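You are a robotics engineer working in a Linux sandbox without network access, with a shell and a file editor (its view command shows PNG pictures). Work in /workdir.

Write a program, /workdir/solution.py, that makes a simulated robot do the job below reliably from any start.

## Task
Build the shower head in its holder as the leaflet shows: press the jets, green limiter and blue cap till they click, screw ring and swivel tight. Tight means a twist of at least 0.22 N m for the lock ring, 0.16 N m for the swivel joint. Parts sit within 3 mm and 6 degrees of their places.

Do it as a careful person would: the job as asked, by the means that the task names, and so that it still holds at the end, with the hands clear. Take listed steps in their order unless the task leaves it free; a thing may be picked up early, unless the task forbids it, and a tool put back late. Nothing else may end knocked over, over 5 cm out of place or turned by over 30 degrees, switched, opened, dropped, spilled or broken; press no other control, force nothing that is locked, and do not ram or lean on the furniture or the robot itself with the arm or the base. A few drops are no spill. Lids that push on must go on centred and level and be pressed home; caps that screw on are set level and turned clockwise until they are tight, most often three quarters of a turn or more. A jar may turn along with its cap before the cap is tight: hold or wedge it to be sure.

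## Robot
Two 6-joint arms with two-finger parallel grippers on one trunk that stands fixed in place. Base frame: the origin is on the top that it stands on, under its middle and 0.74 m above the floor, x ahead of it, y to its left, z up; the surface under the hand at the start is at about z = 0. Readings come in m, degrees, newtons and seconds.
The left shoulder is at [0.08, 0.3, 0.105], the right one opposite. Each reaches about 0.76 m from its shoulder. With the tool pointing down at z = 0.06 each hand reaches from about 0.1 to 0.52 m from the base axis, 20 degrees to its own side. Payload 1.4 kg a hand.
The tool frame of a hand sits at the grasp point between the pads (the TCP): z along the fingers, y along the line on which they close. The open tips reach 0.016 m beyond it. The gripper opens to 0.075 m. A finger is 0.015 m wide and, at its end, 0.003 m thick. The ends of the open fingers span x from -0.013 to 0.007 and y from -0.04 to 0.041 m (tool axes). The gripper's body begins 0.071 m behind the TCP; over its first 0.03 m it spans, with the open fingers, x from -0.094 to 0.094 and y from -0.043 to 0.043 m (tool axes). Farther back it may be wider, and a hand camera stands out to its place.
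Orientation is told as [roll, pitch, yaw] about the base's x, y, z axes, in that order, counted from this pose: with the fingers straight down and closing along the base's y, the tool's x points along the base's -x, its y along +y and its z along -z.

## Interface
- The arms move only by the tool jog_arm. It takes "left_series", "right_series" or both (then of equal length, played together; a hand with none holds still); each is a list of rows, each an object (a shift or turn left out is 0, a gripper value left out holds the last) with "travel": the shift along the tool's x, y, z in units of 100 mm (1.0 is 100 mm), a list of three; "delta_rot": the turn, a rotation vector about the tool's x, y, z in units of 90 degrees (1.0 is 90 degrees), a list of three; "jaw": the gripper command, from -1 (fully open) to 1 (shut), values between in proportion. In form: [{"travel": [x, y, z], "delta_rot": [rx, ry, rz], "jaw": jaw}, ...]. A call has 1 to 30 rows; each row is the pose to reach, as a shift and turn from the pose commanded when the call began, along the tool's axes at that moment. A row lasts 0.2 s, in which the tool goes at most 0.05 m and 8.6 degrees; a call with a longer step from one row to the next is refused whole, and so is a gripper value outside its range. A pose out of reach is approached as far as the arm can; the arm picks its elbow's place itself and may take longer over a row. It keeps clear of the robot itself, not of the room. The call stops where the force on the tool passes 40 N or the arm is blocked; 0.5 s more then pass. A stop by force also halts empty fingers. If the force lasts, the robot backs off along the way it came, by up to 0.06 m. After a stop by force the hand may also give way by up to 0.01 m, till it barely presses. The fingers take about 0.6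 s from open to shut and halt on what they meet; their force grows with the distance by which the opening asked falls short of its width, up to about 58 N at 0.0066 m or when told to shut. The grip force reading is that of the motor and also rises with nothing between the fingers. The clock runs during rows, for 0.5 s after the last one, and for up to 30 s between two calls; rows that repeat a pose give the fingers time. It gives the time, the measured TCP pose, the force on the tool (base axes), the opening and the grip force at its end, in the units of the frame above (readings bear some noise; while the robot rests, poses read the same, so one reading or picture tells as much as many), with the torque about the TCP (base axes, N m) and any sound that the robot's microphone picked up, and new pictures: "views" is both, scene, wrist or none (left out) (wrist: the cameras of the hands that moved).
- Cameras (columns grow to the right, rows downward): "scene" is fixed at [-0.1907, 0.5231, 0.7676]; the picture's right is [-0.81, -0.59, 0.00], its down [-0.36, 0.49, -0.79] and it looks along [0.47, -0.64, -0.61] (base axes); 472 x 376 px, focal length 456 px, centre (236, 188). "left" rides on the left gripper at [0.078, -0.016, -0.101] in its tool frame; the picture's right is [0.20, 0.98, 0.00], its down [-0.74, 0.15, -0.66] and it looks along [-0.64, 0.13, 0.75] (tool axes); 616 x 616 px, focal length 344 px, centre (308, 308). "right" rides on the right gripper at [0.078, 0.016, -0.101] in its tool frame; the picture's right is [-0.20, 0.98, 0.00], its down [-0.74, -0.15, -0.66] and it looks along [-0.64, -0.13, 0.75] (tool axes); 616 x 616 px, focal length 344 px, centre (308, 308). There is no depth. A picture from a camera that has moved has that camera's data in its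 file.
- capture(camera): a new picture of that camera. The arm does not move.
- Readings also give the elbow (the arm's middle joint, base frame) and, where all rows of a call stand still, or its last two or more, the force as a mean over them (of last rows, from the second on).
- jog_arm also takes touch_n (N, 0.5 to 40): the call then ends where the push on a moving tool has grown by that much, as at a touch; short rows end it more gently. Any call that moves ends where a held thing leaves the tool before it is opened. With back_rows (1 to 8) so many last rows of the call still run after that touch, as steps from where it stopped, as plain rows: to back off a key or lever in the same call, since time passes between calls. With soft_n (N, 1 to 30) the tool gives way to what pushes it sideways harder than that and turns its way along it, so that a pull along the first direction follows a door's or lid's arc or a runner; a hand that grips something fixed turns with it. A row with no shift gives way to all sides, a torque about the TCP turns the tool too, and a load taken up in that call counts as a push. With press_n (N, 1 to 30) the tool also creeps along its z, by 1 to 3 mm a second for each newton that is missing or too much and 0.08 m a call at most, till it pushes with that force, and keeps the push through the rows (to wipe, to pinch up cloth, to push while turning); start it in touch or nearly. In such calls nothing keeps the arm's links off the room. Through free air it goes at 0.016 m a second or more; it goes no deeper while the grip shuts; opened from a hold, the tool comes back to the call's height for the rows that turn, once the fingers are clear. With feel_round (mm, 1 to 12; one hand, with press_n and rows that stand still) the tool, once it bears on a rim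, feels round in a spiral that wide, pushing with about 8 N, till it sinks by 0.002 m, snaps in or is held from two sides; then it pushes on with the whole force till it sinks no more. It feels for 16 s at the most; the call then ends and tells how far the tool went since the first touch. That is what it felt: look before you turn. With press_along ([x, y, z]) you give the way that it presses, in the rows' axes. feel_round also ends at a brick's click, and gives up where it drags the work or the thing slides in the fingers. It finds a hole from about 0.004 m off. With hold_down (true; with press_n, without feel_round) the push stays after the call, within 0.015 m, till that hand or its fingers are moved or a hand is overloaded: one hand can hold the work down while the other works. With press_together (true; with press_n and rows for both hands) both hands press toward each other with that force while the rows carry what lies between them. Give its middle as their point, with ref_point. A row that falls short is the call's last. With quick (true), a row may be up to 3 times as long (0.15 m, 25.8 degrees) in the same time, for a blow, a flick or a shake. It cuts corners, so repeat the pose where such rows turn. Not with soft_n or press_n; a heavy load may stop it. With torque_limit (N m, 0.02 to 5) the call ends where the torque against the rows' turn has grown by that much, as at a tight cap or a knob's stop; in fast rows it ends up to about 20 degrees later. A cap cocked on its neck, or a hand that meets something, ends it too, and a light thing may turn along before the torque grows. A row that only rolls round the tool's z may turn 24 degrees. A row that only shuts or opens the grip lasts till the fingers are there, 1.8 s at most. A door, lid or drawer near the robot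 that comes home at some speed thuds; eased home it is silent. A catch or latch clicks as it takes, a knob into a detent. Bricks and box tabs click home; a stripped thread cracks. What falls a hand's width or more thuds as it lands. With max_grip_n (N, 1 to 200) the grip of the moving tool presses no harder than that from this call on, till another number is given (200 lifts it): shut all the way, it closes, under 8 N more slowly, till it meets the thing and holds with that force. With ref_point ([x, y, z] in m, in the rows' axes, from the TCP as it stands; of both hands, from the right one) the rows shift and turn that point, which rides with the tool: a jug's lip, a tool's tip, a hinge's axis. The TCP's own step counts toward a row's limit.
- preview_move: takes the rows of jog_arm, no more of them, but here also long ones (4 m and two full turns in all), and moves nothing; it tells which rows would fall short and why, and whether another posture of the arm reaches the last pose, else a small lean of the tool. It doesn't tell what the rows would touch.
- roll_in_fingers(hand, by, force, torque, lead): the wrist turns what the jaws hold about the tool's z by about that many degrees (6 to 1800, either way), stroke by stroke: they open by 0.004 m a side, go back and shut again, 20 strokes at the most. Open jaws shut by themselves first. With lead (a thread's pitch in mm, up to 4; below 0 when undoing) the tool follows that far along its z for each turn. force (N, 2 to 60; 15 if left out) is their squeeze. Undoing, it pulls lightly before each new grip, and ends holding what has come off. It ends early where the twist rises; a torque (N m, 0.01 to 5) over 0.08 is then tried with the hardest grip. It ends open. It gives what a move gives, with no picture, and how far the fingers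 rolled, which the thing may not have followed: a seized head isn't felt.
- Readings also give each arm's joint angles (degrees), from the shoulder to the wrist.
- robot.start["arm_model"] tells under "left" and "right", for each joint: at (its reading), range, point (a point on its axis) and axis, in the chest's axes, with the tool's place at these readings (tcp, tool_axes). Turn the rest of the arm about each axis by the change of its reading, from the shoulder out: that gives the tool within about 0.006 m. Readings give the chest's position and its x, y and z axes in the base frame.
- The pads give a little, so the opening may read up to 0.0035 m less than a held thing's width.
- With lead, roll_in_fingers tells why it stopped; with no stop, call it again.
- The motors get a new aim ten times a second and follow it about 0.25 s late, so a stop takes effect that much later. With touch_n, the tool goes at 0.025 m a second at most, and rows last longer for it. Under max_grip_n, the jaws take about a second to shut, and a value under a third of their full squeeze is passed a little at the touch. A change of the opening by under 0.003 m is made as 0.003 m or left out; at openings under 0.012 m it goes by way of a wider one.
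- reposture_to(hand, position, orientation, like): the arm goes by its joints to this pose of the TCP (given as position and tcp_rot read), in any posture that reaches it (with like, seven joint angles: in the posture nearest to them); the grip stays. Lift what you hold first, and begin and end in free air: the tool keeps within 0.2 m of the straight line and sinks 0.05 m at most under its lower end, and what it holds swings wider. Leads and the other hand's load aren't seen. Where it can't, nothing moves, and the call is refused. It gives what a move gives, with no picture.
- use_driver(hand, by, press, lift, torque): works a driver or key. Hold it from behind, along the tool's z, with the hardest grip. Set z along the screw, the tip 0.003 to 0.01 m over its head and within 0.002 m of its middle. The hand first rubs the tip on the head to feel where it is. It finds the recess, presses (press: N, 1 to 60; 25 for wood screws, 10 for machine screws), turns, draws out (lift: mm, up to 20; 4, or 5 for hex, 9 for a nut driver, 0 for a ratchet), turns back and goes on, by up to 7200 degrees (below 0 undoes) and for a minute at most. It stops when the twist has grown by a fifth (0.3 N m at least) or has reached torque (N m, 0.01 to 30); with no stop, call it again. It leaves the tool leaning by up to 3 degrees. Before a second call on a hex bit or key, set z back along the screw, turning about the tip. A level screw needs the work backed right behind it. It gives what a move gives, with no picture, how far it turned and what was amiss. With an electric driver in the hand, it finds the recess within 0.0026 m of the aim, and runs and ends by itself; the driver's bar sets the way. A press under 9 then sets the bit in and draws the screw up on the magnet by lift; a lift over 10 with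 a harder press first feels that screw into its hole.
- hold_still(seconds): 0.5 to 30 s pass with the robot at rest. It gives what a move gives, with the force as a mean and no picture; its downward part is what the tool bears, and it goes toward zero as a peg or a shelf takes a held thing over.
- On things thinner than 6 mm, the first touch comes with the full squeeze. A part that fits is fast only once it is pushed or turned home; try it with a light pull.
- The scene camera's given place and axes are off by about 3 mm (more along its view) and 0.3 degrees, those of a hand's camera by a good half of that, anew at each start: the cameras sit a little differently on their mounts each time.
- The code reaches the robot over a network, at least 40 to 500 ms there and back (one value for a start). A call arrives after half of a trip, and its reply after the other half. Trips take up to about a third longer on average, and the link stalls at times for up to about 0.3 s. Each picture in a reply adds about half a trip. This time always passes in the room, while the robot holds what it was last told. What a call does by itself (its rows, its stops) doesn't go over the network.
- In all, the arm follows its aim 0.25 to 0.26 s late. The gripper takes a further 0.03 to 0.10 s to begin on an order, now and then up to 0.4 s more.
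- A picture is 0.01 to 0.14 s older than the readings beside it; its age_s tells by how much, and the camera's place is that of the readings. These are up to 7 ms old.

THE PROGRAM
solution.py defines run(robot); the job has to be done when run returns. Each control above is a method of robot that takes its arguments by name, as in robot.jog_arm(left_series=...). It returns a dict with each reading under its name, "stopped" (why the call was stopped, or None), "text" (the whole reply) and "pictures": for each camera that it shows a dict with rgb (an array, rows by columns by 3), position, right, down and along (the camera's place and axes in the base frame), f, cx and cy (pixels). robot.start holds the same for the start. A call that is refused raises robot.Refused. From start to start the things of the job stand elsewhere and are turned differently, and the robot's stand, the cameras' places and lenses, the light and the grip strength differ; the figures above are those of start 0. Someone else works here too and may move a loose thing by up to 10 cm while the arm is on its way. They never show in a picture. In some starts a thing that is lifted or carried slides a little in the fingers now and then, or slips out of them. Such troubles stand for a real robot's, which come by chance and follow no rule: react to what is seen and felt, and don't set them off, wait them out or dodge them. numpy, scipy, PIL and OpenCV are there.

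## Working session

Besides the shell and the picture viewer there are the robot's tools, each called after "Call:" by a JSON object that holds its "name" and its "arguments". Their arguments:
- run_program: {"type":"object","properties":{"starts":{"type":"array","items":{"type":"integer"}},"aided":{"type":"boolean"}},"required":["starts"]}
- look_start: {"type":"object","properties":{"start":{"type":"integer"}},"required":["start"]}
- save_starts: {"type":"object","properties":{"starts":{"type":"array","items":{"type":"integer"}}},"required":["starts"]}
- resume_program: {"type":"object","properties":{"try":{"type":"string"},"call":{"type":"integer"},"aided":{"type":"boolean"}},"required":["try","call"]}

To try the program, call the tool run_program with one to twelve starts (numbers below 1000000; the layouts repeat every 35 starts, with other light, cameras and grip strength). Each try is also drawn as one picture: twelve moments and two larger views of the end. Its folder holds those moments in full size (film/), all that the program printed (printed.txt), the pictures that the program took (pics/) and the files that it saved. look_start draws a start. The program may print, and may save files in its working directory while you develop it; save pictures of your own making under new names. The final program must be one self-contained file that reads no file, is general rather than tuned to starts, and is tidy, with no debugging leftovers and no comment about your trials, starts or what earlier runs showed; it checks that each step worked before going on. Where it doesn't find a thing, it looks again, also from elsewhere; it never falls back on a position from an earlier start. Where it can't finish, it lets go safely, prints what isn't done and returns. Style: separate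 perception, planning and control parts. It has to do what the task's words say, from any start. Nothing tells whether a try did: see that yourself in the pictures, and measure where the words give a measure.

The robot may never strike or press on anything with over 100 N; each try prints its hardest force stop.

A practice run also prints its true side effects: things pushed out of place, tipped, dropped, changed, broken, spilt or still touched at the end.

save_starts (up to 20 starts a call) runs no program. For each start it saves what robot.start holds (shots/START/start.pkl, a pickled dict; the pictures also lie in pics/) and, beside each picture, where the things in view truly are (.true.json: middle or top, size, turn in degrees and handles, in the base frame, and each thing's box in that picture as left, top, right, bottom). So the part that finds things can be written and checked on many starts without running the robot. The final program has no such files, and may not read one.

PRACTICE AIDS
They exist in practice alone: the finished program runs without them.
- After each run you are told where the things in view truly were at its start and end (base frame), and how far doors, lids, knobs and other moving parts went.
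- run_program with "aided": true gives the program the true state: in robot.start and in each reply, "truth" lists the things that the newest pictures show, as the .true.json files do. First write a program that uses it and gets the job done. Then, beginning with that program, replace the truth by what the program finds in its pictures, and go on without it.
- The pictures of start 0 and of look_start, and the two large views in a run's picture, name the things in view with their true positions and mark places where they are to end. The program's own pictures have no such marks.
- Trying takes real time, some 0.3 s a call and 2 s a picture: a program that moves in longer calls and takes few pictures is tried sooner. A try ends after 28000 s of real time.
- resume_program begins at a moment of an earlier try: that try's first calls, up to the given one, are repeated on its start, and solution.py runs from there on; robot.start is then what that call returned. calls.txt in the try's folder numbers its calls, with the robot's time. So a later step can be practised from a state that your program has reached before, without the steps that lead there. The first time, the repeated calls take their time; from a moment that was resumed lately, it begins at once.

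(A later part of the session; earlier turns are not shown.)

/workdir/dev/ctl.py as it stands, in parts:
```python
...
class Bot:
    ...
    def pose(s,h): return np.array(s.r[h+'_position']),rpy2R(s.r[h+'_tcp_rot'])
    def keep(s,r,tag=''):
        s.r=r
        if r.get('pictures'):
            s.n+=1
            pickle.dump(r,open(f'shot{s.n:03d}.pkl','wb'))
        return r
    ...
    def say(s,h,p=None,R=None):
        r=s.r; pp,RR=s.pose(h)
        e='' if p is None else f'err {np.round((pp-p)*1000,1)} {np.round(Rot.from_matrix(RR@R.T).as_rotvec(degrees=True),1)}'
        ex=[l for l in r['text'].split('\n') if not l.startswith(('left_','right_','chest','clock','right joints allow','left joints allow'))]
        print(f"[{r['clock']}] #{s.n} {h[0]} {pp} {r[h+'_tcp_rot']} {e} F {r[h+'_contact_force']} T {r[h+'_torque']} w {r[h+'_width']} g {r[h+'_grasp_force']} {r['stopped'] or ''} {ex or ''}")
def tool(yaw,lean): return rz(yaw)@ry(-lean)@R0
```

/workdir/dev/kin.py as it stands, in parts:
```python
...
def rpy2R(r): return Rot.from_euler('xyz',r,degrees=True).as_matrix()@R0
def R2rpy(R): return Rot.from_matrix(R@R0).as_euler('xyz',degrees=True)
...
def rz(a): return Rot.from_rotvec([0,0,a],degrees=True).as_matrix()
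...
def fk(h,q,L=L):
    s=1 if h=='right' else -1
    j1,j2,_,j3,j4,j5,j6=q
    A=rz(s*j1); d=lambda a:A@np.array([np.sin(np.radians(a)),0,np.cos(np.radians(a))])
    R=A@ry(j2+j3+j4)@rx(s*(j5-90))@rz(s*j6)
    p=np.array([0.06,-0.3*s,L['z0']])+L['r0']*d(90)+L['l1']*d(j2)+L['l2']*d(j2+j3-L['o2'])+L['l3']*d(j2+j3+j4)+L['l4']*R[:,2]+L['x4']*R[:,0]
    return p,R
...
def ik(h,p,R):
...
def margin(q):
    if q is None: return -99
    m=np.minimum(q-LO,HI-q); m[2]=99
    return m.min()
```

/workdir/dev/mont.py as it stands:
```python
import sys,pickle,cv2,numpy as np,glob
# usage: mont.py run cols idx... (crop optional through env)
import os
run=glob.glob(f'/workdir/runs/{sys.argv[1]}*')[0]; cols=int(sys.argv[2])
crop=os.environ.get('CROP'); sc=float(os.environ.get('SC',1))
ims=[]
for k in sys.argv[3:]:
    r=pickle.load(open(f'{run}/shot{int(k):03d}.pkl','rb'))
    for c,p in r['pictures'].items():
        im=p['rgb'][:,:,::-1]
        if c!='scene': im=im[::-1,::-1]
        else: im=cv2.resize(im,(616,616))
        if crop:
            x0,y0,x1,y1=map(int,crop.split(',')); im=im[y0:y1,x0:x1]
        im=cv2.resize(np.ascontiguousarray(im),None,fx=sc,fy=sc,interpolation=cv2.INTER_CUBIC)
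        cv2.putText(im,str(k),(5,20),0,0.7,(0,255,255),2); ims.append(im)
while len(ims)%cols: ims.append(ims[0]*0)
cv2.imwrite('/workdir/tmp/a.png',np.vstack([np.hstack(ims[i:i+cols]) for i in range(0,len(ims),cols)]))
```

View /workdir/tmp/b.png

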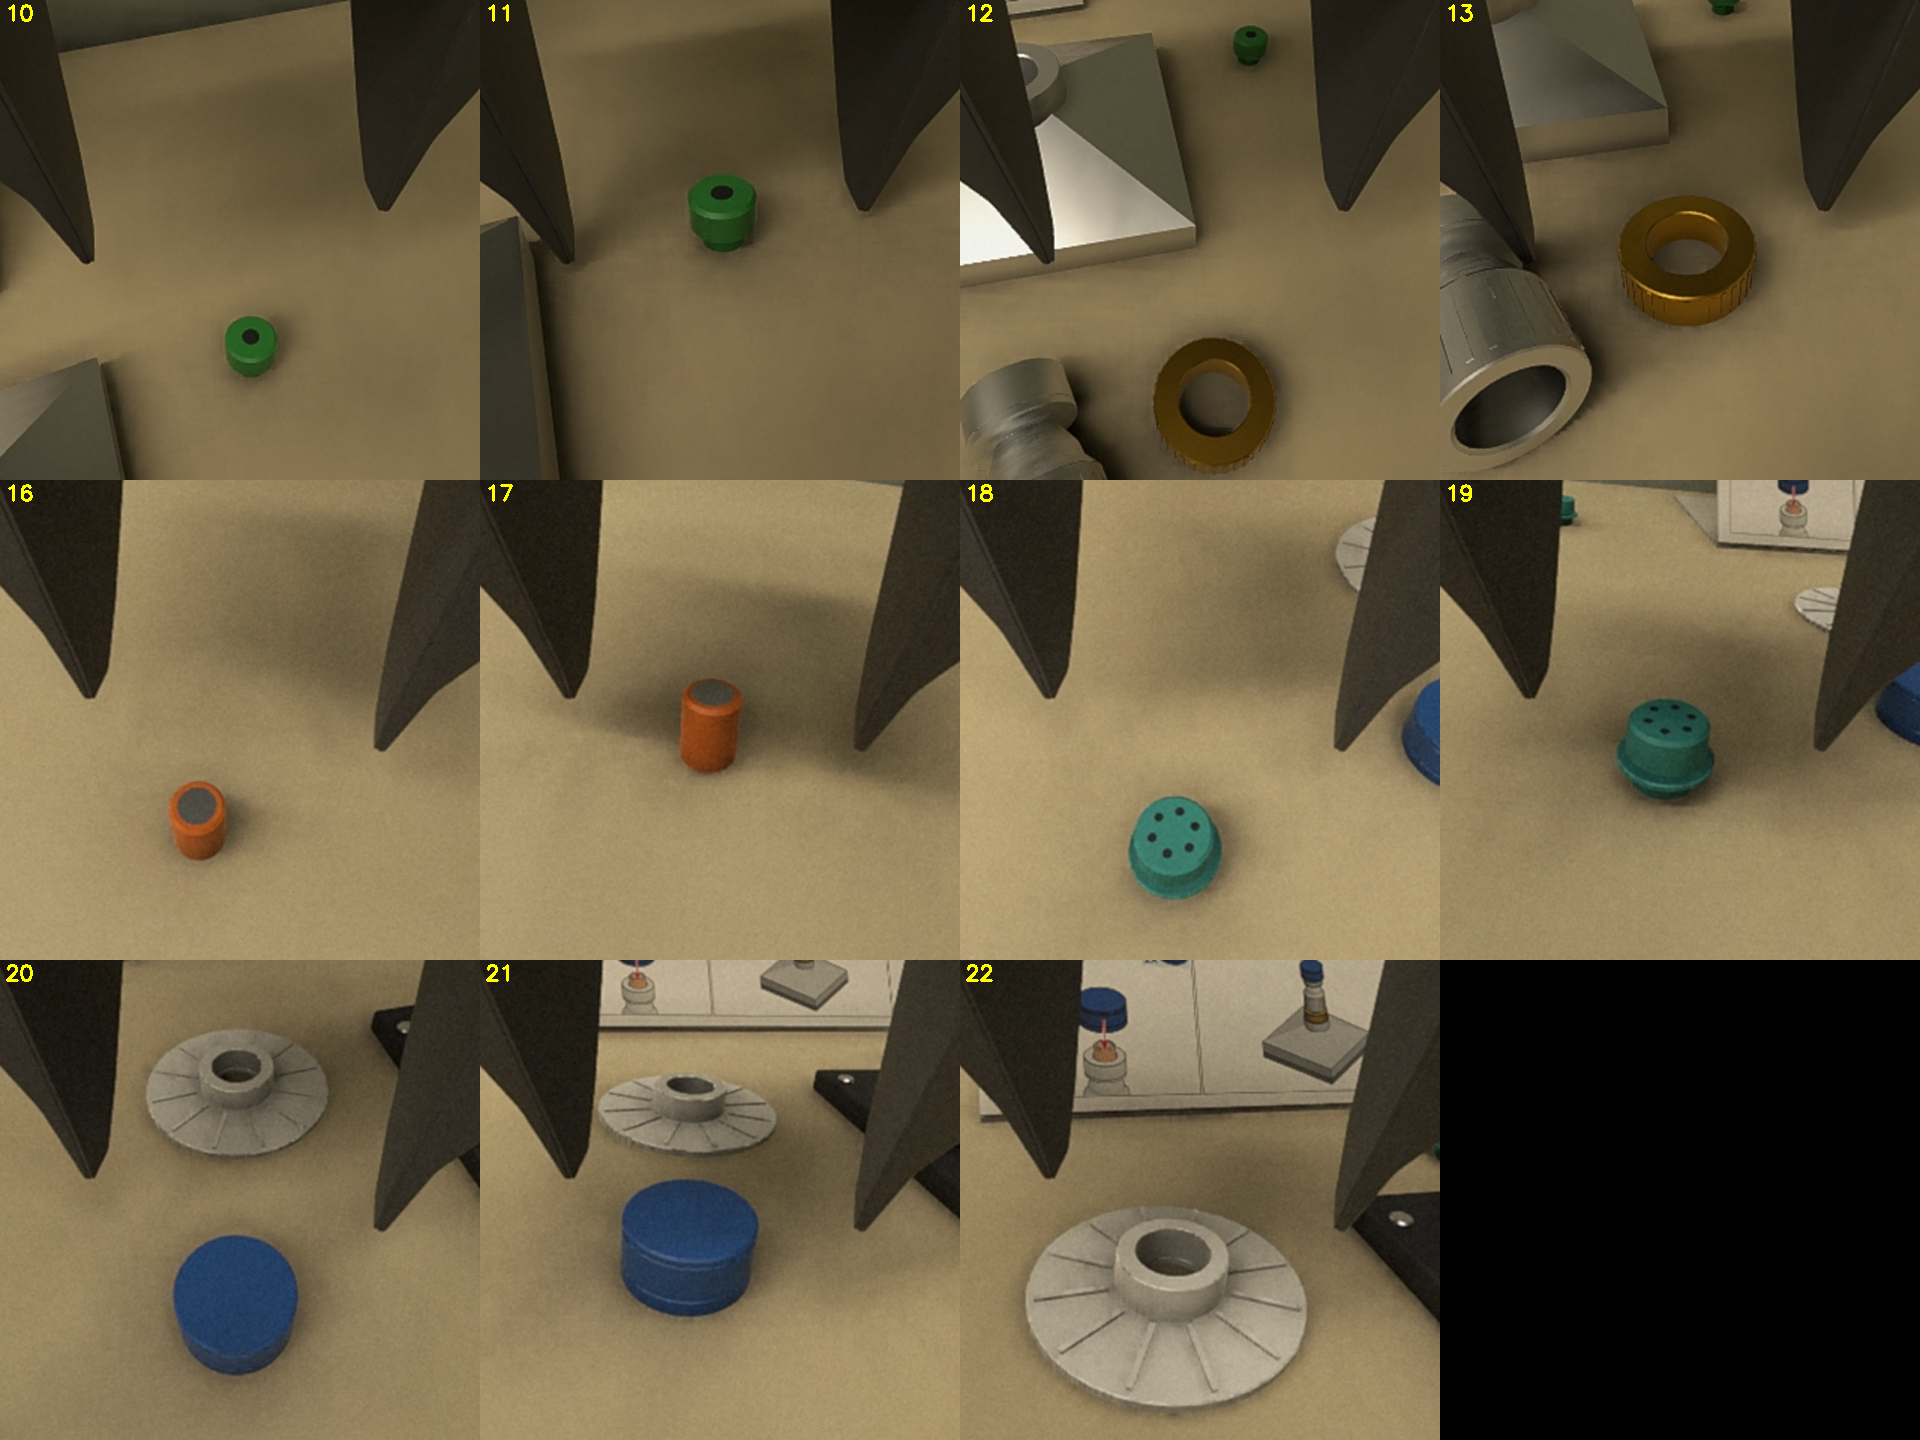

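View /workdir/tmp/a.png

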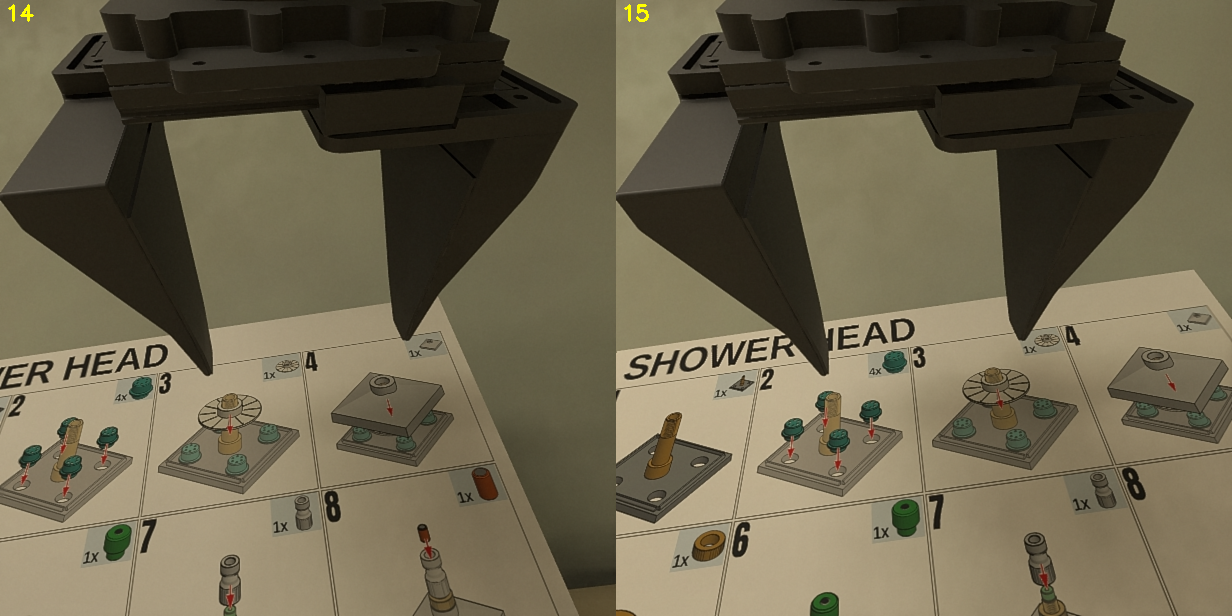

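```bash
cd /workdir; python3 - <<'E'
import cv2,pickle,numpy as np
r=pickle.load(open('runs/005_start1/shot015.pkl','rb'))['pictures']['right']['rgb'][::-1,::-1,::-1]
a=cv2.resize(r[340:616,130:616],None,fx=2.6,fy=2.6,interpolation=cv2.INTER_CUBIC)
b=cv2.imread('runs/004_start1/pics/006_right.png')[::-1,::-1][100:310,200:380]
c=cv2.imread('runs/004_start1/pics/013_right.png')[::-1,::-1][100:310,170:350]
d=np.hstack([cv2.resize(x,None,fx=3.4,fy=3.4,interpolation=cv2.INTER_CUBIC) for x in (b,c)])
d=np.pad(d,((0,0),(0,a.shape[1]-d.shape[1]),(0,0)))
cv2.imwrite('tmp/a.png',np.clip(np.vstack([a,d])*1.4,0,255).astype(np.uint8))
E
```

```text
(no output)
```

View /workdir/tmp/a.png

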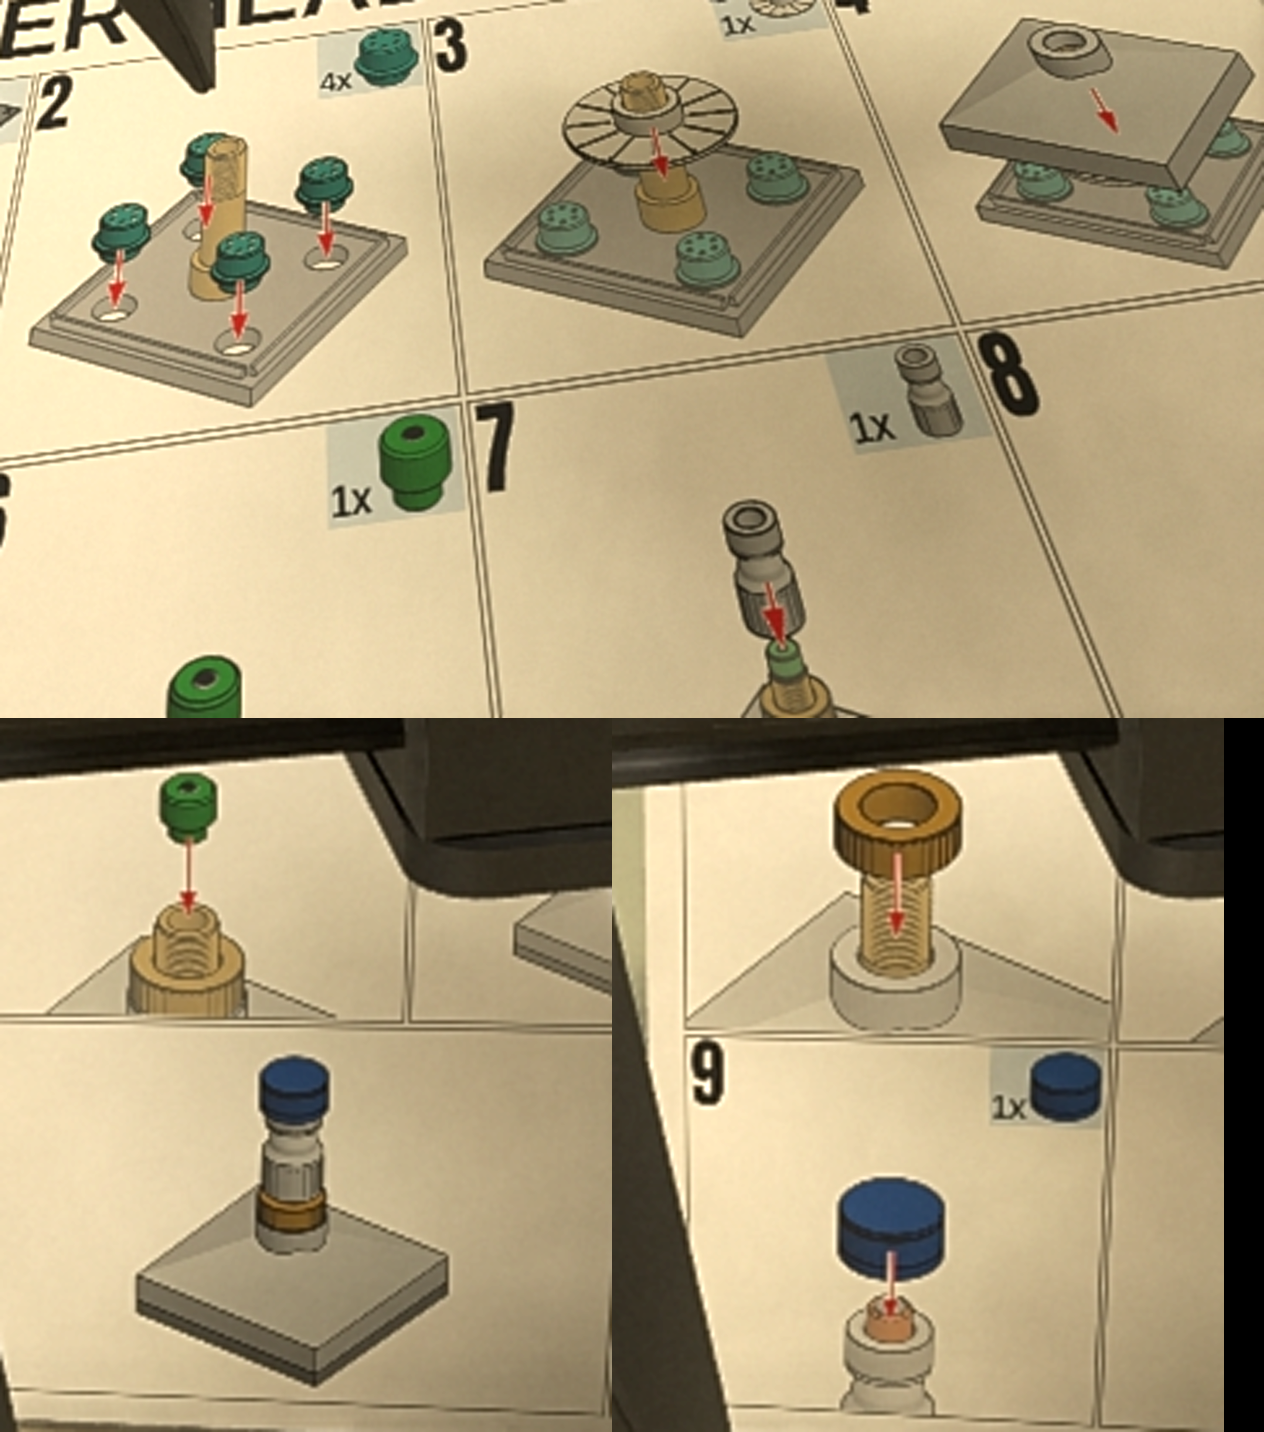

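```bash
cd /workdir; cat >> dev/ctl.py <<'E'

def feasible(h,p,R,m=2.0):
    """lean R outward until pose is reachable"""
    s=1 if h=='right' else -1
    d=np.array([p[0]-0.06,p[1]+0.3*s,0]); d/=np.linalg.norm(d)
    ax=np.cross(d,[0,0,1.])
    for a in np.arange(0,60,1.0):
        RR=Rot.from_rotvec(ax*a,degrees=True).as_matrix()@R
        if margin(ik(h,p,RR))>=m: return RR
    return None
class Bot2(Bot):
    """exact command tracking"""
    def __init__(s,robot):
        super().__init__(robot); s.cmd={h:s.pose(h) for h in('left','right')}
    def sync(s,h,p,R):
        s.keep(s.robot.reposture_to(hand=h,position=list(p),orientation=list(R2rpy(R)))); s.cmd[h]=(np.array(p),R); s.rec(h,'sync')
    def rec(s,h,tag=''):
        s.log.append(dict(h=h,tag=tag,cmd=s.cmd[h],meas=s.pose(h),q=s.r[h+'_joint angles'],F=s.r[h+'_contact_force'],T=s.r[h+'_torque'],n=s.n,clock=s.r['clock'],text=s.r['text']))
        pickle.dump(s.log,open('log.pkl','wb'))
    def play(s,h,poses,views='none',jaw=None,tag='',quiet=False,**kw):
        while poses:
            now,poses=poses[:30],poses[30:]
            p0,R_=s.cmd[h]
            rows=[dict(travel=list(R_.T@(p-p0)*10),delta_rot=list(Rot.from_matrix(R_.T@R).as_rotvec(degrees=True)/90)) for p,R in now]
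            if jaw is not None:
                for r in rows: r['jaw']=jaw
            s.keep(s.robot.jog_arm(**{h+'_series':rows},views=views if not poses else 'none',**kw))
            s.cmd[h]=now[-1]
        s.rec(h,tag)
        if not quiet: s.say(h,*s.cmd[h])
        return s.r
    def path(s,h,p,R,step=0.03,rot=6,start=None):
        p0,R_=start or s.cmd[h]; p=np.array(p,float)
        q0,q1=ik(h,p0,R_),ik(h,p,R)
        n=int(max(np.linalg.norm(p-p0)/step,np.abs(q1-q0)[[0,5,6]].sum()/rot,Rot.from_matrix(R_.T@R).magnitude()*57.3/rot))+1
        out=[]
        for i in range(1,n+1):
            pp=p0+(p-p0)*i/n; RR=fk(h,q0+(q1-q0)*i/n)[1]
            if i<n: RR=feasible(h,pp,RR,min(2,margin(q0),margin(q1)))
            else: RR=R
            out.append((pp,RR))
        return out
    def go(s,h,p,R,hold=0,step=0.03,**kw):
        if margin(ik(h,p,R))<0.5: print('UNREACHABLE',p,R2rpy(R)); return None
        P=s.path(h,p,R,step)
        return s.play(h,P+P[-1:]*hold,**kw)
E
cat > solution.py <<'E'
import sys; sys.path.insert(0,'/workdir/dev')
from ctl import *
def run(robot):
    b=Bot2(robot); rng=np.random.default_rng(1)
    T={t['name']:np.array(t['centre']) for t in robot.start['truth']}
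    c=T['shower face plate']
    for h,N in (('right',26),('left',12)):
        s=1 if h=='right' else -1
        b.sync(h,[0.36,-0.29*s,0.16],tool(0,10))
        az=np.degrees(np.arctan2(c[1]+0.3*s,c[0]-0.06))
        k=0
        while k<N:
            yaw=az+rng.uniform(-80,80); lean=rng.uniform(0,25)
            p=np.array([c[0],c[1],rng.uniform(0.135,0.2)])+rz(yaw)@[rng.uniform(-0.04,0.05),rng.uniform(-0.02,0.02),0]
            if margin(ik(h,p,tool(yaw,lean)))<3: continue
            k+=1
            b.go(h,p,tool(yaw,lean),views='wrist',hold=1,tag='view',quiet=True)
        if h=='right':
            p0=np.array([c[0]-0.02,c[1]-0.02,0.15]);R=tool(az,15)
            b.go(h,p0,R)
            for ax in range(3):
                for d in list(range(1,7))+list(range(5,-7,-1))+list(range(-5,1)):
                    p=p0.copy(); p[ax]+=d*0.002
                    b.go(h,p,R,tag=f'ax{ax}',quiet=True,views='wrist' if abs(d)==6 else 'none')
            for j in (0.0,0.5,1.0,-0.5,-1):
                b.go(h,[0.25,-0.4,0.1],tool(-60,0),jaw=j,hold=4,views='wrist',tag='jaw')
        b.go(h,[0.3,-0.4*s,0.15],tool(0,10))
E
```

```text
(no output)
```

Call:
{"name": "run_program", "arguments": {"starts": [9], "aided": true}}

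```text
start 9: the program ran to its end; ended at 222 s after 120 calls; force stops 0; side effects: none; picture: runs/006_start9/film.png
truly, at the start (base frame, m): water spreader middle [0.181, 0.064, 0.007], turned -19.0 degrees; back shell middle [0.324, -0.237, 0.024], turned -90.0 degrees; grit filter middle [0.421, -0.04, 0.011], turned 95.0 degrees; jet insert middle [0.186, -0.095, 0.01], turned 75.0 degrees; jet insert middle [0.453, 0.188, 0.01], turned 153.0 degrees; jet insert middle [0.381, 0.287, 0.01], turned -89.0 degrees; jet insert middle [0.42, -0.167, 0.01], turned -15.0 degrees; lock ring middle [0.388, 0.143, 0.006], turned -130.0 degrees; flow limiter middle [0.222, -0.2, 0.008], turned 119.0 degrees; swivel joint middle [0.366, -0.385, 0.016], turned 111.0 degrees; dust cap middle [0.285, 0.129, 0.009], turned 116.0 degrees; leaflet middle [0.574, -0.127, 0.133], turned -92.0 degrees; shower face plate middle [0.31, -0.058, 0.053], turned -90.0 degrees
truly, at the end (base frame, m): water spreader middle [0.181, 0.064, 0.007], turned -19.0 degrees; back shell middle [0.324, -0.237, 0.024], turned -90.0 degrees; grit filter middle [0.421, -0.04, 0.011], turned 95.0 degrees; jet insert middle [0.186, -0.095, 0.01], turned 75.0 degrees; jet insert middle [0.453, 0.188, 0.01], turned 153.0 degrees; jet insert middle [0.381, 0.287, 0.01], turned -89.0 degrees; jet insert middle [0.42, -0.167, 0.01], turned -15.0 degrees; lock ring middle [0.388, 0.143, 0.006], turned -130.0 degrees; flow limiter middle [0.222, -0.2, 0.008], turned 119.0 degrees; swivel joint middle [0.366, -0.385, 0.016], turned 111.0 degrees; dust cap middle [0.285, 0.129, 0.009], turned 116.0 degrees; shower face plate middle [0.31, -0.058, 0.053], turned -90.0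 degrees; leaflet middle [0.574, -0.127, 0.133], turned -92.0 degrees
[89.0] #26 r [ 0.2898 -0.0752  0.1492] [0.4, -14.4, 44.9] err [-0.2  2.8 -0.8] [-0.1  0.7  0.9] F [-0.1, -0.7, 0.4] T [0.01, 0.01, 0.07] w 0.075 g 0.0  
[161.1] #33 r [ 0.2473 -0.3972  0.0995] [-0.5, 0.0, -59.4] err [-2.7  2.8 -0.5] [-0.3  0.4  0.6] F [-1.6, 0.8, -0.6] T [0.0, 0.03, 0.0] w 0.038 g 0.1  
[163.1] #34 r [ 0.2472 -0.3977  0.0997] [-0.4, 0.1, -59.6] err [-2.8  2.3 -0.3] [-0.1  0.4  0.4] F [-1.2, 1.1, -0.5] T [-0.01, 0.01, 0.0] w 0.019 g 0.1  
[165.2] #35 r [ 0.247  -0.3984  0.0997] [-0.3, 0.1, -59.8] err [-3.   1.6 -0.3] [-0.1  0.3  0.2] F [-0.2, 1.7, -0.7] T [-0.03, 0.03, 0.0] w 0.0 g 46.1  
[167.5] #36 r [ 0.2473 -0.398   0.0997] [-0.3, 0.1, -59.7] err [-2.7  2.  -0.3] [-0.1  0.3  0.3] F [-0.4, 0.9, -0.2] T [-0.02, 0.0, 0.03] w 0.0559 g 0.0  
[169.5] #37 r [ 0.2477 -0.3978  0.0996] [-0.2, 0.2, -59.8] err [-2.3  2.2 -0.4] [0.1 0.3 0.2] F [-2.2, 0.3, -1.6] T [0.0, 0.03, 0.02] w 0.0749 g 0.1  
[172.7] #37 r [ 0.2983 -0.4015  0.1485] [-0.3, -9.7, -0.8] err [-1.7 -1.5 -1.5] [-0.3  0.3 -0.9] F [0.8, -0.3, -1.5] T [0.0, 0.01, -0.05] w 0.0749 g 0.0  
[221.7] #49 l [0.2994 0.3984 0.1472] [-0.2, -10.1, -0.4] err [-0.6 -1.6 -2.8] [-0.2 -0.1 -0.4] F [-1.1, -0.7, -1.0] T [-0.01, 0.01, -0.02] w 0.075 g 0.1
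```

```bash
cd /workdir/dev; python3 - <<'E'
import pickle,numpy as np
from kin import *
np.set_printoptions(suppress=True,linewidth=200,precision=2)
L=pickle.load(open('../runs/006_start9/log.pkl','rb'))
prev=None
for i,e in enumerate(L):
    qc=ik(e['h'],*e['cmd']); qm=ik(e['h'],*e['meas']); I=[0,1,3,4,5,6]
    if prev is not None and (i<14 or e['tag'] in('ax0','ax2') and i%1==0 and (28<=i<46 or 76<=i<94)):
        print(i,e['tag'],'dq',(qc-prev)[I],'err',(qm-qc)[I],'mm',(e['meas'][0]-e['cmd'][0])*1000, (e['meas'][0]*1000).round(1))
    prev=qc
E
cd ..; python3 dev/mont.py 006 4 1 2 3 4 5 6 7 8
```

```text
1 view dq [ 41.18   7.4   -3.76 -17.38  -1.51  -4.5 ] err [-0.35 -0.49  0.69  0.44  0.35  0.27] mm [-1.36 -5.59 -0.97] [345.6 -36.2 143.4]
2 view dq [-1.8  -5.51  2.1   6.7   4.5  11.51] err [ 0.03  0.58 -0.17 -0.72 -0.66 -0.55] mm [ 2.    3.97 -2.  ] [330.  -65.1 159.6]
3 view dq [  5.46  13.21 -16.74  13.29 -11.54 -46.  ] err [-0.23 -0.73  0.8  -0.6   0.45  0.37] mm [ 1.17 -2.49  1.07] [321.9 -30.4 157.5]
4 view dq [-4.35 -2.73  3.18  6.89  8.56 42.87] err [ 0.36  0.82 -0.59 -0.31 -0.31 -0.21] mm [ 1.13  4.77 -2.3 ] [299.4 -73.8 158.9]
5 view dq [  2.27 -11.82  16.13 -12.06  -8.13 -40.37] err [-0.25  0.62 -0.37  0.49  0.4   0.38] mm [ 1.33 -1.9  -1.6 ] [288.4 -81.8 151.4]
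6 view dq [-0.68 -4.03  0.66 -5.32 -0.29 13.32] err [ 0.11  0.7  -0.56  0.68  0.16 -0.5 ] mm [ 0.15 -0.15 -1.44] [291.1 -68.  172.1]
7 view dq [  2.32   6.66 -10.75  11.1    8.23  21.99] err [-0.41 -0.39  0.5  -0.35 -0.49 -0.41] mm [ 0.41 -1.28 -0.15] [282.6 -69.4 183.8]
8 view dq [ -2.41   6.81   0.39 -11.7   -9.71 -28.74] err [ 0.19 -0.82 -0.14  0.36  0.4   0.18] mm [-1.44 -1.04  5.54] [329.6 -31.7 153. ]
9 view dq [ -2.79   1.28 -12.29  18.5   28.68  90.38] err [ 0.07  0.88  0.42 -0.44 -0.45 -0.49] mm [ 0.21  2.26 -7.18] [345.6 -71.9 183.8]
10 view dq [ 6.31 -6.32 18.42 -8.54  0.61  9.89] err [-0.18  0.9  -0.94  0.88 -0.4  -0.45] mm [ 0.01  0.07 -0.99] [301.2 -61.8 144.7]
11 view dq [  -5.31    3.99   -8.06    6.51  -22.13 -104.73] err [ 0.25  0.78 -0.45 -0.43  0.46  0.53] mm [ 2.67  2.98 -2.36] [311.4 -95.6 158.4]
12 view dq [-2.65  8.38 -8.7  -8.67  7.15 52.67] err [ 0.1  -0.69  0.63  0.4  -0.52 -0.31] mm [-4.72 -1.34  1.54] [355.6 -53.1 149.3]
13 view dq [-0.34 -3.73  1.68  9.28  2.89 33.92] err [ 0.21  0.62 -0.27 -0.6  -0.44 -0.36] mm [ 1.43  4.25 -2.46] [330.1 -60.7 159.9]
28 ax0 dq [-0.25  0.32 -0.36  0.04 -0.06 -0.24] err [ 0.36  0.64 -0.63  0.59 -0.37 -0.27] mm [-1.7  2.3 -0.6] [290.3 -75.7 149.4]
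29 ax0 dq [-0.25  0.32 -0.36  0.04 -0.06 -0.24] err [ 0.2   0.3  -0.24  0.55 -0.33 -0.13] mm [-2.2  0.6 -0.6] [291.8 -77.4 149.4]
30 ax0 dq [-0.24  0.32 -0.36  0.04 -0.06 -0.24] err [ 0.13 -0.01  0.17  0.44 -0.27  0.09] mm [-2.9 -0.6 -0.9] [293.1 -78.6 149.1]
31 ax0 dq [-0.24  0.32 -0.37  0.05 -0.06 -0.23] err [ 0.17 -0.31  0.41  0.41 -0.23  0.23] mm [-3.8 -1.1 -0.4] [294.2 -79.1 149.6]
32 ax0 dq [-0.24  0.33 -0.37  0.05 -0.06 -0.23] err [ 0.21 -0.23  0.23  0.4  -0.12  0.27] mm [-3.2 -0.6  0. ] [296.8 -78.6 150. ]
33 ax0 dq [-0.24  0.33 -0.38  0.05 -0.06 -0.23] err [ 0.22 -0.27  0.19  0.38 -0.12  0.28] mm [-3.1 -0.4  0.4] [298.9 -78.4 150.4]
34 ax0 dq [ 0.24 -0.33  0.38 -0.05  0.06  0.23] err [ 0.03  0.06 -0.21  0.45 -0.19 -0.  ] mm [-1.3 -0.2  0.5] [298.7 -78.2 150.5]
35 ax0 dq [ 0.24 -0.33  0.37 -0.05  0.06  0.23] err [-0.02  0.42 -0.6   0.48 -0.13 -0.15] mm [0.3 0.5 0.4] [298.3 -77.5 150.4]
36 ax0 dq [ 0.24 -0.32  0.37 -0.05  0.06  0.23] err [-0.21  0.68 -0.82  0.55 -0.31 -0.43] mm [1.4 0.4 0.1] [297.4 -77.6 150.1]
37 ax0 dq [ 0.24 -0.32  0.36 -0.04  0.06  0.24] err [-0.28  0.82 -0.66  0.55 -0.32 -0.5 ] mm [ 1.3 -0.2 -1.4] [295.3 -78.2 148.6]
38 ax0 dq [ 0.25 -0.32  0.36 -0.04  0.06  0.24] err [-0.23  0.88 -0.79  0.51 -0.31 -0.45] mm [ 1.6  0.5 -1.1] [293.6 -77.5 148.9]
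39 ax0 dq [ 0.25 -0.32  0.36 -0.04  0.06  0.24] err [-0.22  0.96 -0.92  0.56 -0.41 -0.44] mm [ 1.6  1.  -0.9] [291.6 -77.  149.1]
40 ax0 dq [ 0.25 -0.32  0.35 -0.04  0.06  0.24] err [-0.31  0.92 -0.96  0.64 -0.41 -0.43] mm [ 1.8  0.5 -0.5] [289.8 -77.5 149.5]
41 ax0 dq [ 0.25 -0.32  0.35 -0.03  0.07  0.24] err [-0.33  0.99 -0.94  0.66 -0.42 -0.45] mm [ 1.8  0.4 -0.9] [287.8 -77.6 149.1]
42 ax0 dq [ 0.25 -0.31  0.35 -0.03  0.07  0.25] err [-0.23  1.01 -0.92  0.71 -0.42 -0.45] mm [ 1.2  0.6 -1.1] [285.2 -77.4 148.9]
43 ax0 dq [ 0.26 -0.31  0.34 -0.03  0.07  0.25] err [-0.27  0.99 -0.87  0.68 -0.44 -0.49] mm [ 1.3  0.4 -1.2] [283.3 -77.6 148.8]
44 ax0 dq [ 0.26 -0.31  0.34 -0.03  0.07  0.25] err [-0.3   0.89 -0.69  0.59 -0.45 -0.52] mm [ 1.1  0.  -1.5] [281.1 -78.  148.5]
45 ax0 dq [ 0.26 -0.31  0.33 -0.02  0.07  0.25] err [-0.35  0.79 -0.68  0.58 -0.46 -0.56] mm [ 1.2 -0.2 -1. ] [279.2 -78.2 149. ]
76 ax2 dq [ 0.    0.05 -0.51  0.46  0.    0.  ] err [-0.2  -0.3   0.4  -0.1  -0.11 -0.41] mm [-0.2 -1.7 -0.3] [289.8 -79.7 151.7]
77 ax2 dq [ 0.    0.05 -0.51  0.46  0.    0.  ] err [-0.17 -0.37  0.56 -0.29 -0.08 -0.29] mm [-0.2 -1.5 -0.6] [289.8 -79.5 153.4]
78 ax2 dq [ 0.    0.06 -0.52  0.46  0.    0.  ] err [-0.19 -0.33  0.46 -0.32 -0.09 -0.31] mm [ 0.3 -1.2 -0.3] [290.3 -79.2 155.7]
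79 ax2 dq [ 0.    0.06 -0.52  0.47  0.    0.  ] err [-0.15 -0.3   0.46 -0.36 -0.1  -0.37] mm [ 0.3 -0.9 -0.5] [290.3 -78.9 157.5]
80 ax2 dq [ 0.    0.06 -0.53  0.47  0.    0.  ] err [-0.18 -0.22  0.31 -0.29 -0.11 -0.4 ] mm [ 0.6 -0.8 -0.2] [290.6 -78.8 159.8]
81 ax2 dq [ 0.    0.07 -0.53  0.47  0.    0.  ] err [-0.16 -0.35  0.45 -0.2  -0.1  -0.37] mm [-0.2 -1.4 -0.2] [289.8 -79.4 161.8]
82 ax2 dq [ 0.   -0.07  0.53 -0.47  0.    0.  ] err [-0.07 -0.27 -0.08  0.25 -0.05 -0.19] mm [-0.5 -1.   1.7] [289.5 -79.  161.7]
83 ax2 dq [ 0.   -0.06  0.53 -0.47  0.    0.  ] err [-0.08 -0.18 -0.57  0.54 -0.06 -0.2 ] mm [ 0.  -0.6  3.4] [290.  -78.6 161.4]
84 ax2 dq [ 0.   -0.06  0.52 -0.47  0.    0.  ] err [-0.09 -0.2  -0.5   0.6  -0.06 -0.22] mm [-0.3 -1.   3.2] [289.7 -79.  159.2]
85 ax2 dq [ 0.   -0.06  0.52 -0.46  0.    0.  ] err [-0.09 -0.06 -0.79  0.75 -0.06 -0.21] mm [ 0.1 -0.6  3.8] [290.1 -78.6 157.8]
86 ax2 dq [ 0.   -0.05  0.51 -0.46  0.    0.  ] err [-0.09 -0.1  -0.48  0.58 -0.06 -0.22] mm [-0.2 -0.9  2.6] [289.8 -78.9 154.6]
87 ax2 dq [ 0.   -0.05  0.51 -0.46  0.    0.  ] err [-0.23  0.01 -0.65  0.64 -0.07 -0.25] mm [ 0.7 -1.1  2.8] [290.7 -79.1 152.8]
88 ax2 dq [ 0.   -0.04  0.51 -0.46  0.    0.  ] err [-0.06  0.1  -0.93  0.83 -0.05 -0.19] mm [ 0.3 -0.2  3.6] [290.3 -78.2 151.6]
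89 ax2 dq [ 0.   -0.04  0.5  -0.46  0.    0.  ] err [-0.06  0.17 -1.11  0.85 -0.05 -0.19] mm [0.8 0.3 4.1] [290.8 -77.7 150.1]
90 ax2 dq [ 0.   -0.04  0.5  -0.46  0.    0.  ] err [-0.09  0.13 -1.04  0.82 -0.06 -0.21] mm [0.8 0.1 4. ] [290.8 -77.9 148. ]
91 ax2 dq [ 0.   -0.03  0.49 -0.46  0.    0.  ] err [-0.07  0.17 -1.15  0.98 -0.05 -0.2 ] mm [0.6 0.  4.2] [290.6 -78.  146.2]
92 ax2 dq [ 0.   -0.03  0.49 -0.46  0.    0.  ] err [-0.05  0.15 -0.93  0.98 -0.05 -0.18] mm [-0.1 -0.5  3.3] [289.9 -78.5 143.3]
93 ax2 dq [ 0.   -0.03  0.48 -0.46  0.    0.  ] err [-0.07  0.28 -0.85  0.77 -0.05 -0.2 ] mm [ 0.5 -0.1  2.3] [290.5 -78.1 140.3]
```

View /workdir/tmp/a.png

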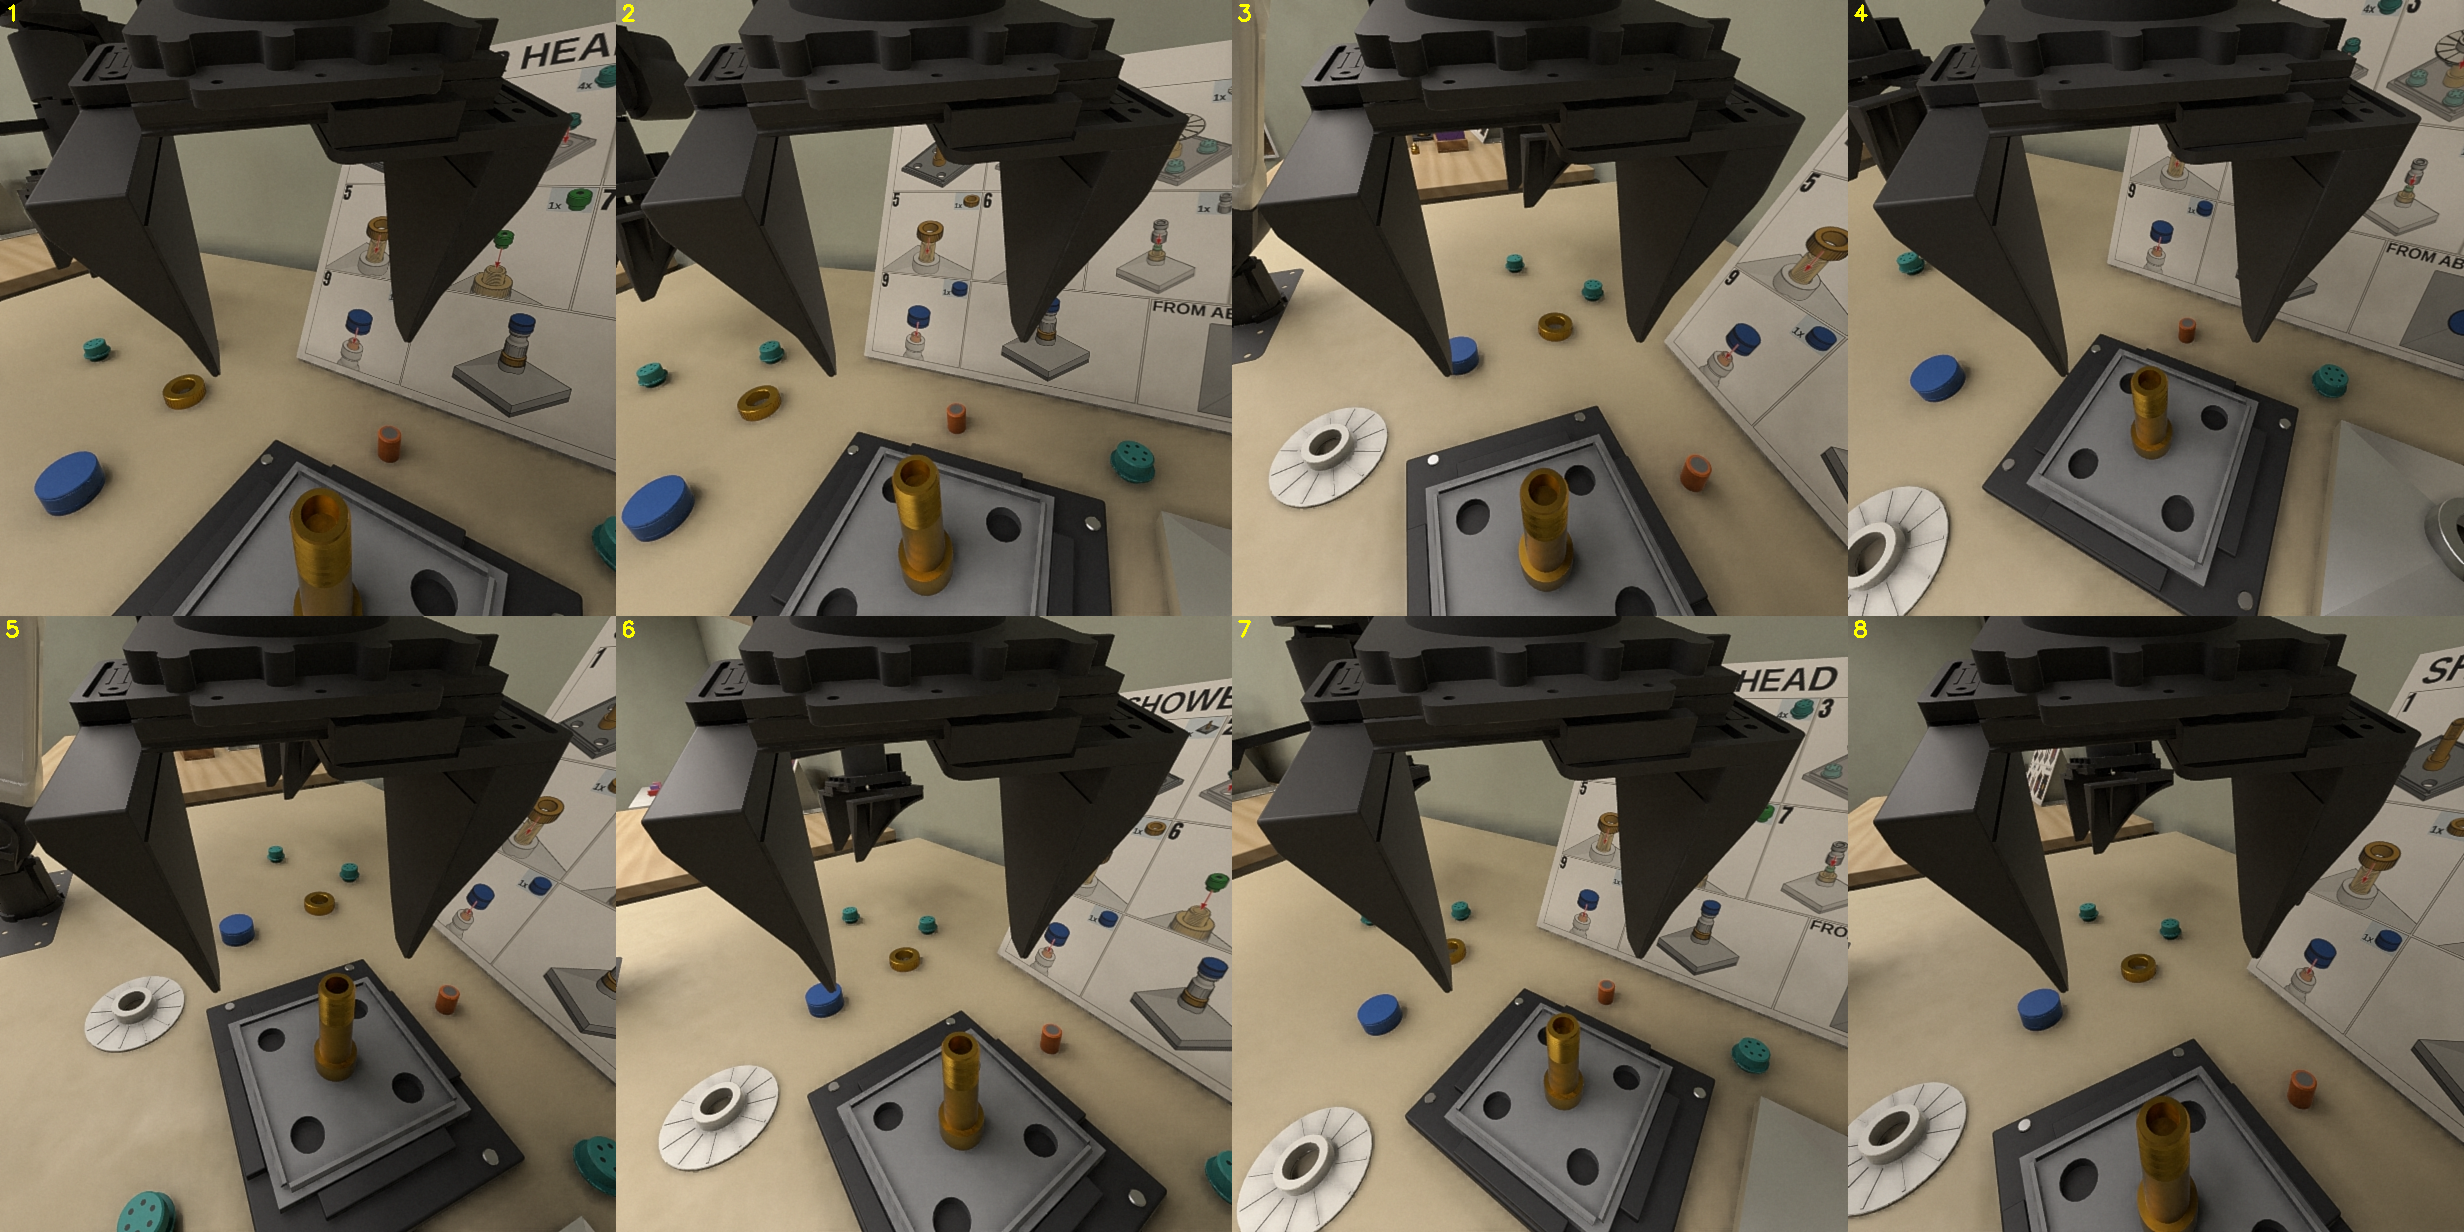

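```bash
cd /workdir/dev; python3 - <<'E'
import pickle,numpy as np,cv2
from kin import *
np.set_printoptions(suppress=True,linewidth=200,precision=3)
for s in (0,1,2,3,4,9):
    d=pickle.load(open(f'../shots/{s}/start.pkl','rb'))
    for h in('left','right'):
        p=np.array(d[h+'_position']);R=rpy2R(d[h+'_tcp_rot']);c=d['pictures'][h]
        print(s,h,R.T@(c['position']-p)*1000,R.T@c['right'],R.T@c['along'])
for k in (1,5,9,20):
    d=pickle.load(open(f'../runs/006_start9/shot{k:03d}.pkl','rb'));h='right'
    p=np.array(d[h+'_position']);R=rpy2R(d[h+'_tcp_rot']);c=d['pictures'][h]
    print(k,h,R.T@(c['position']-p)*1000,R.T@c['right'],R.T@c['along'])
im=pickle.load(open(f'../runs/006_start9/shot005.pkl','rb'))['pictures']['right']['rgb'][::-1,::-1,::-1]
a=cv2.resize(im[330:616,190:540],None,fx=4,fy=4,interpolation=cv2.INTER_CUBIC)
cv2.imwrite('../tmp/a.png',(255*(a/255.)**0.6).astype(np.uint8))
E
```

```text
0 left [  78.91   -17.422 -101.556] [0.202 0.979 0.002] [-0.644  0.131  0.754]
0 right [ 78.565  16.478 -99.942] [-0.204  0.979  0.002] [-0.643 -0.135  0.754]
1 left [  76.673  -14.69  -101.923] [ 0.204  0.979 -0.001] [-0.643  0.135  0.754]
1 right [ 76.438  16.14  -99.468] [-0.203  0.979 -0.001] [-0.643 -0.132  0.754]
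2 left [  76.084  -15.931 -101.765] [0.201 0.98  0.   ] [-0.642  0.132  0.755]
2 right [ 76.984  15.383 -99.926] [-0.205  0.979  0.001] [-0.642 -0.135  0.755]
3 left [  77.283  -18.058 -101.85 ] [0.201 0.98  0.001] [-0.645  0.131  0.753]
3 right [ 78.208  15.416 -99.937] [-0.206  0.979  0.001] [-0.643 -0.136  0.753]
4 left [  78.504  -17.185 -101.333] [0.202 0.979 0.001] [-0.645  0.132  0.753]
4 right [  78.464   16.073 -100.017] [-0.204  0.979  0.   ] [-0.644 -0.134  0.753]
9 left [  78.291  -14.277 -101.619] [ 0.203  0.979 -0.001] [-0.642  0.134  0.755]
9 right [ 77.09   17.07  -99.982] [-0.203  0.979 -0.001] [-0.642 -0.132  0.755]
1 right [ 77.179  16.422 -99.512] [-0.204  0.979 -0.002] [-0.642 -0.132  0.755]
5 right [ 77.167  15.777 -99.445] [-0.204  0.979 -0.001] [-0.644 -0.133  0.754]
9 right [ 78.11   17.38  -99.693] [-0.204  0.979  0.001] [-0.641 -0.134  0.755]
20 right [ 77.404  16.865 -99.519] [-0.203  0.979 -0.001] [-0.642 -0.133  0.755]
```

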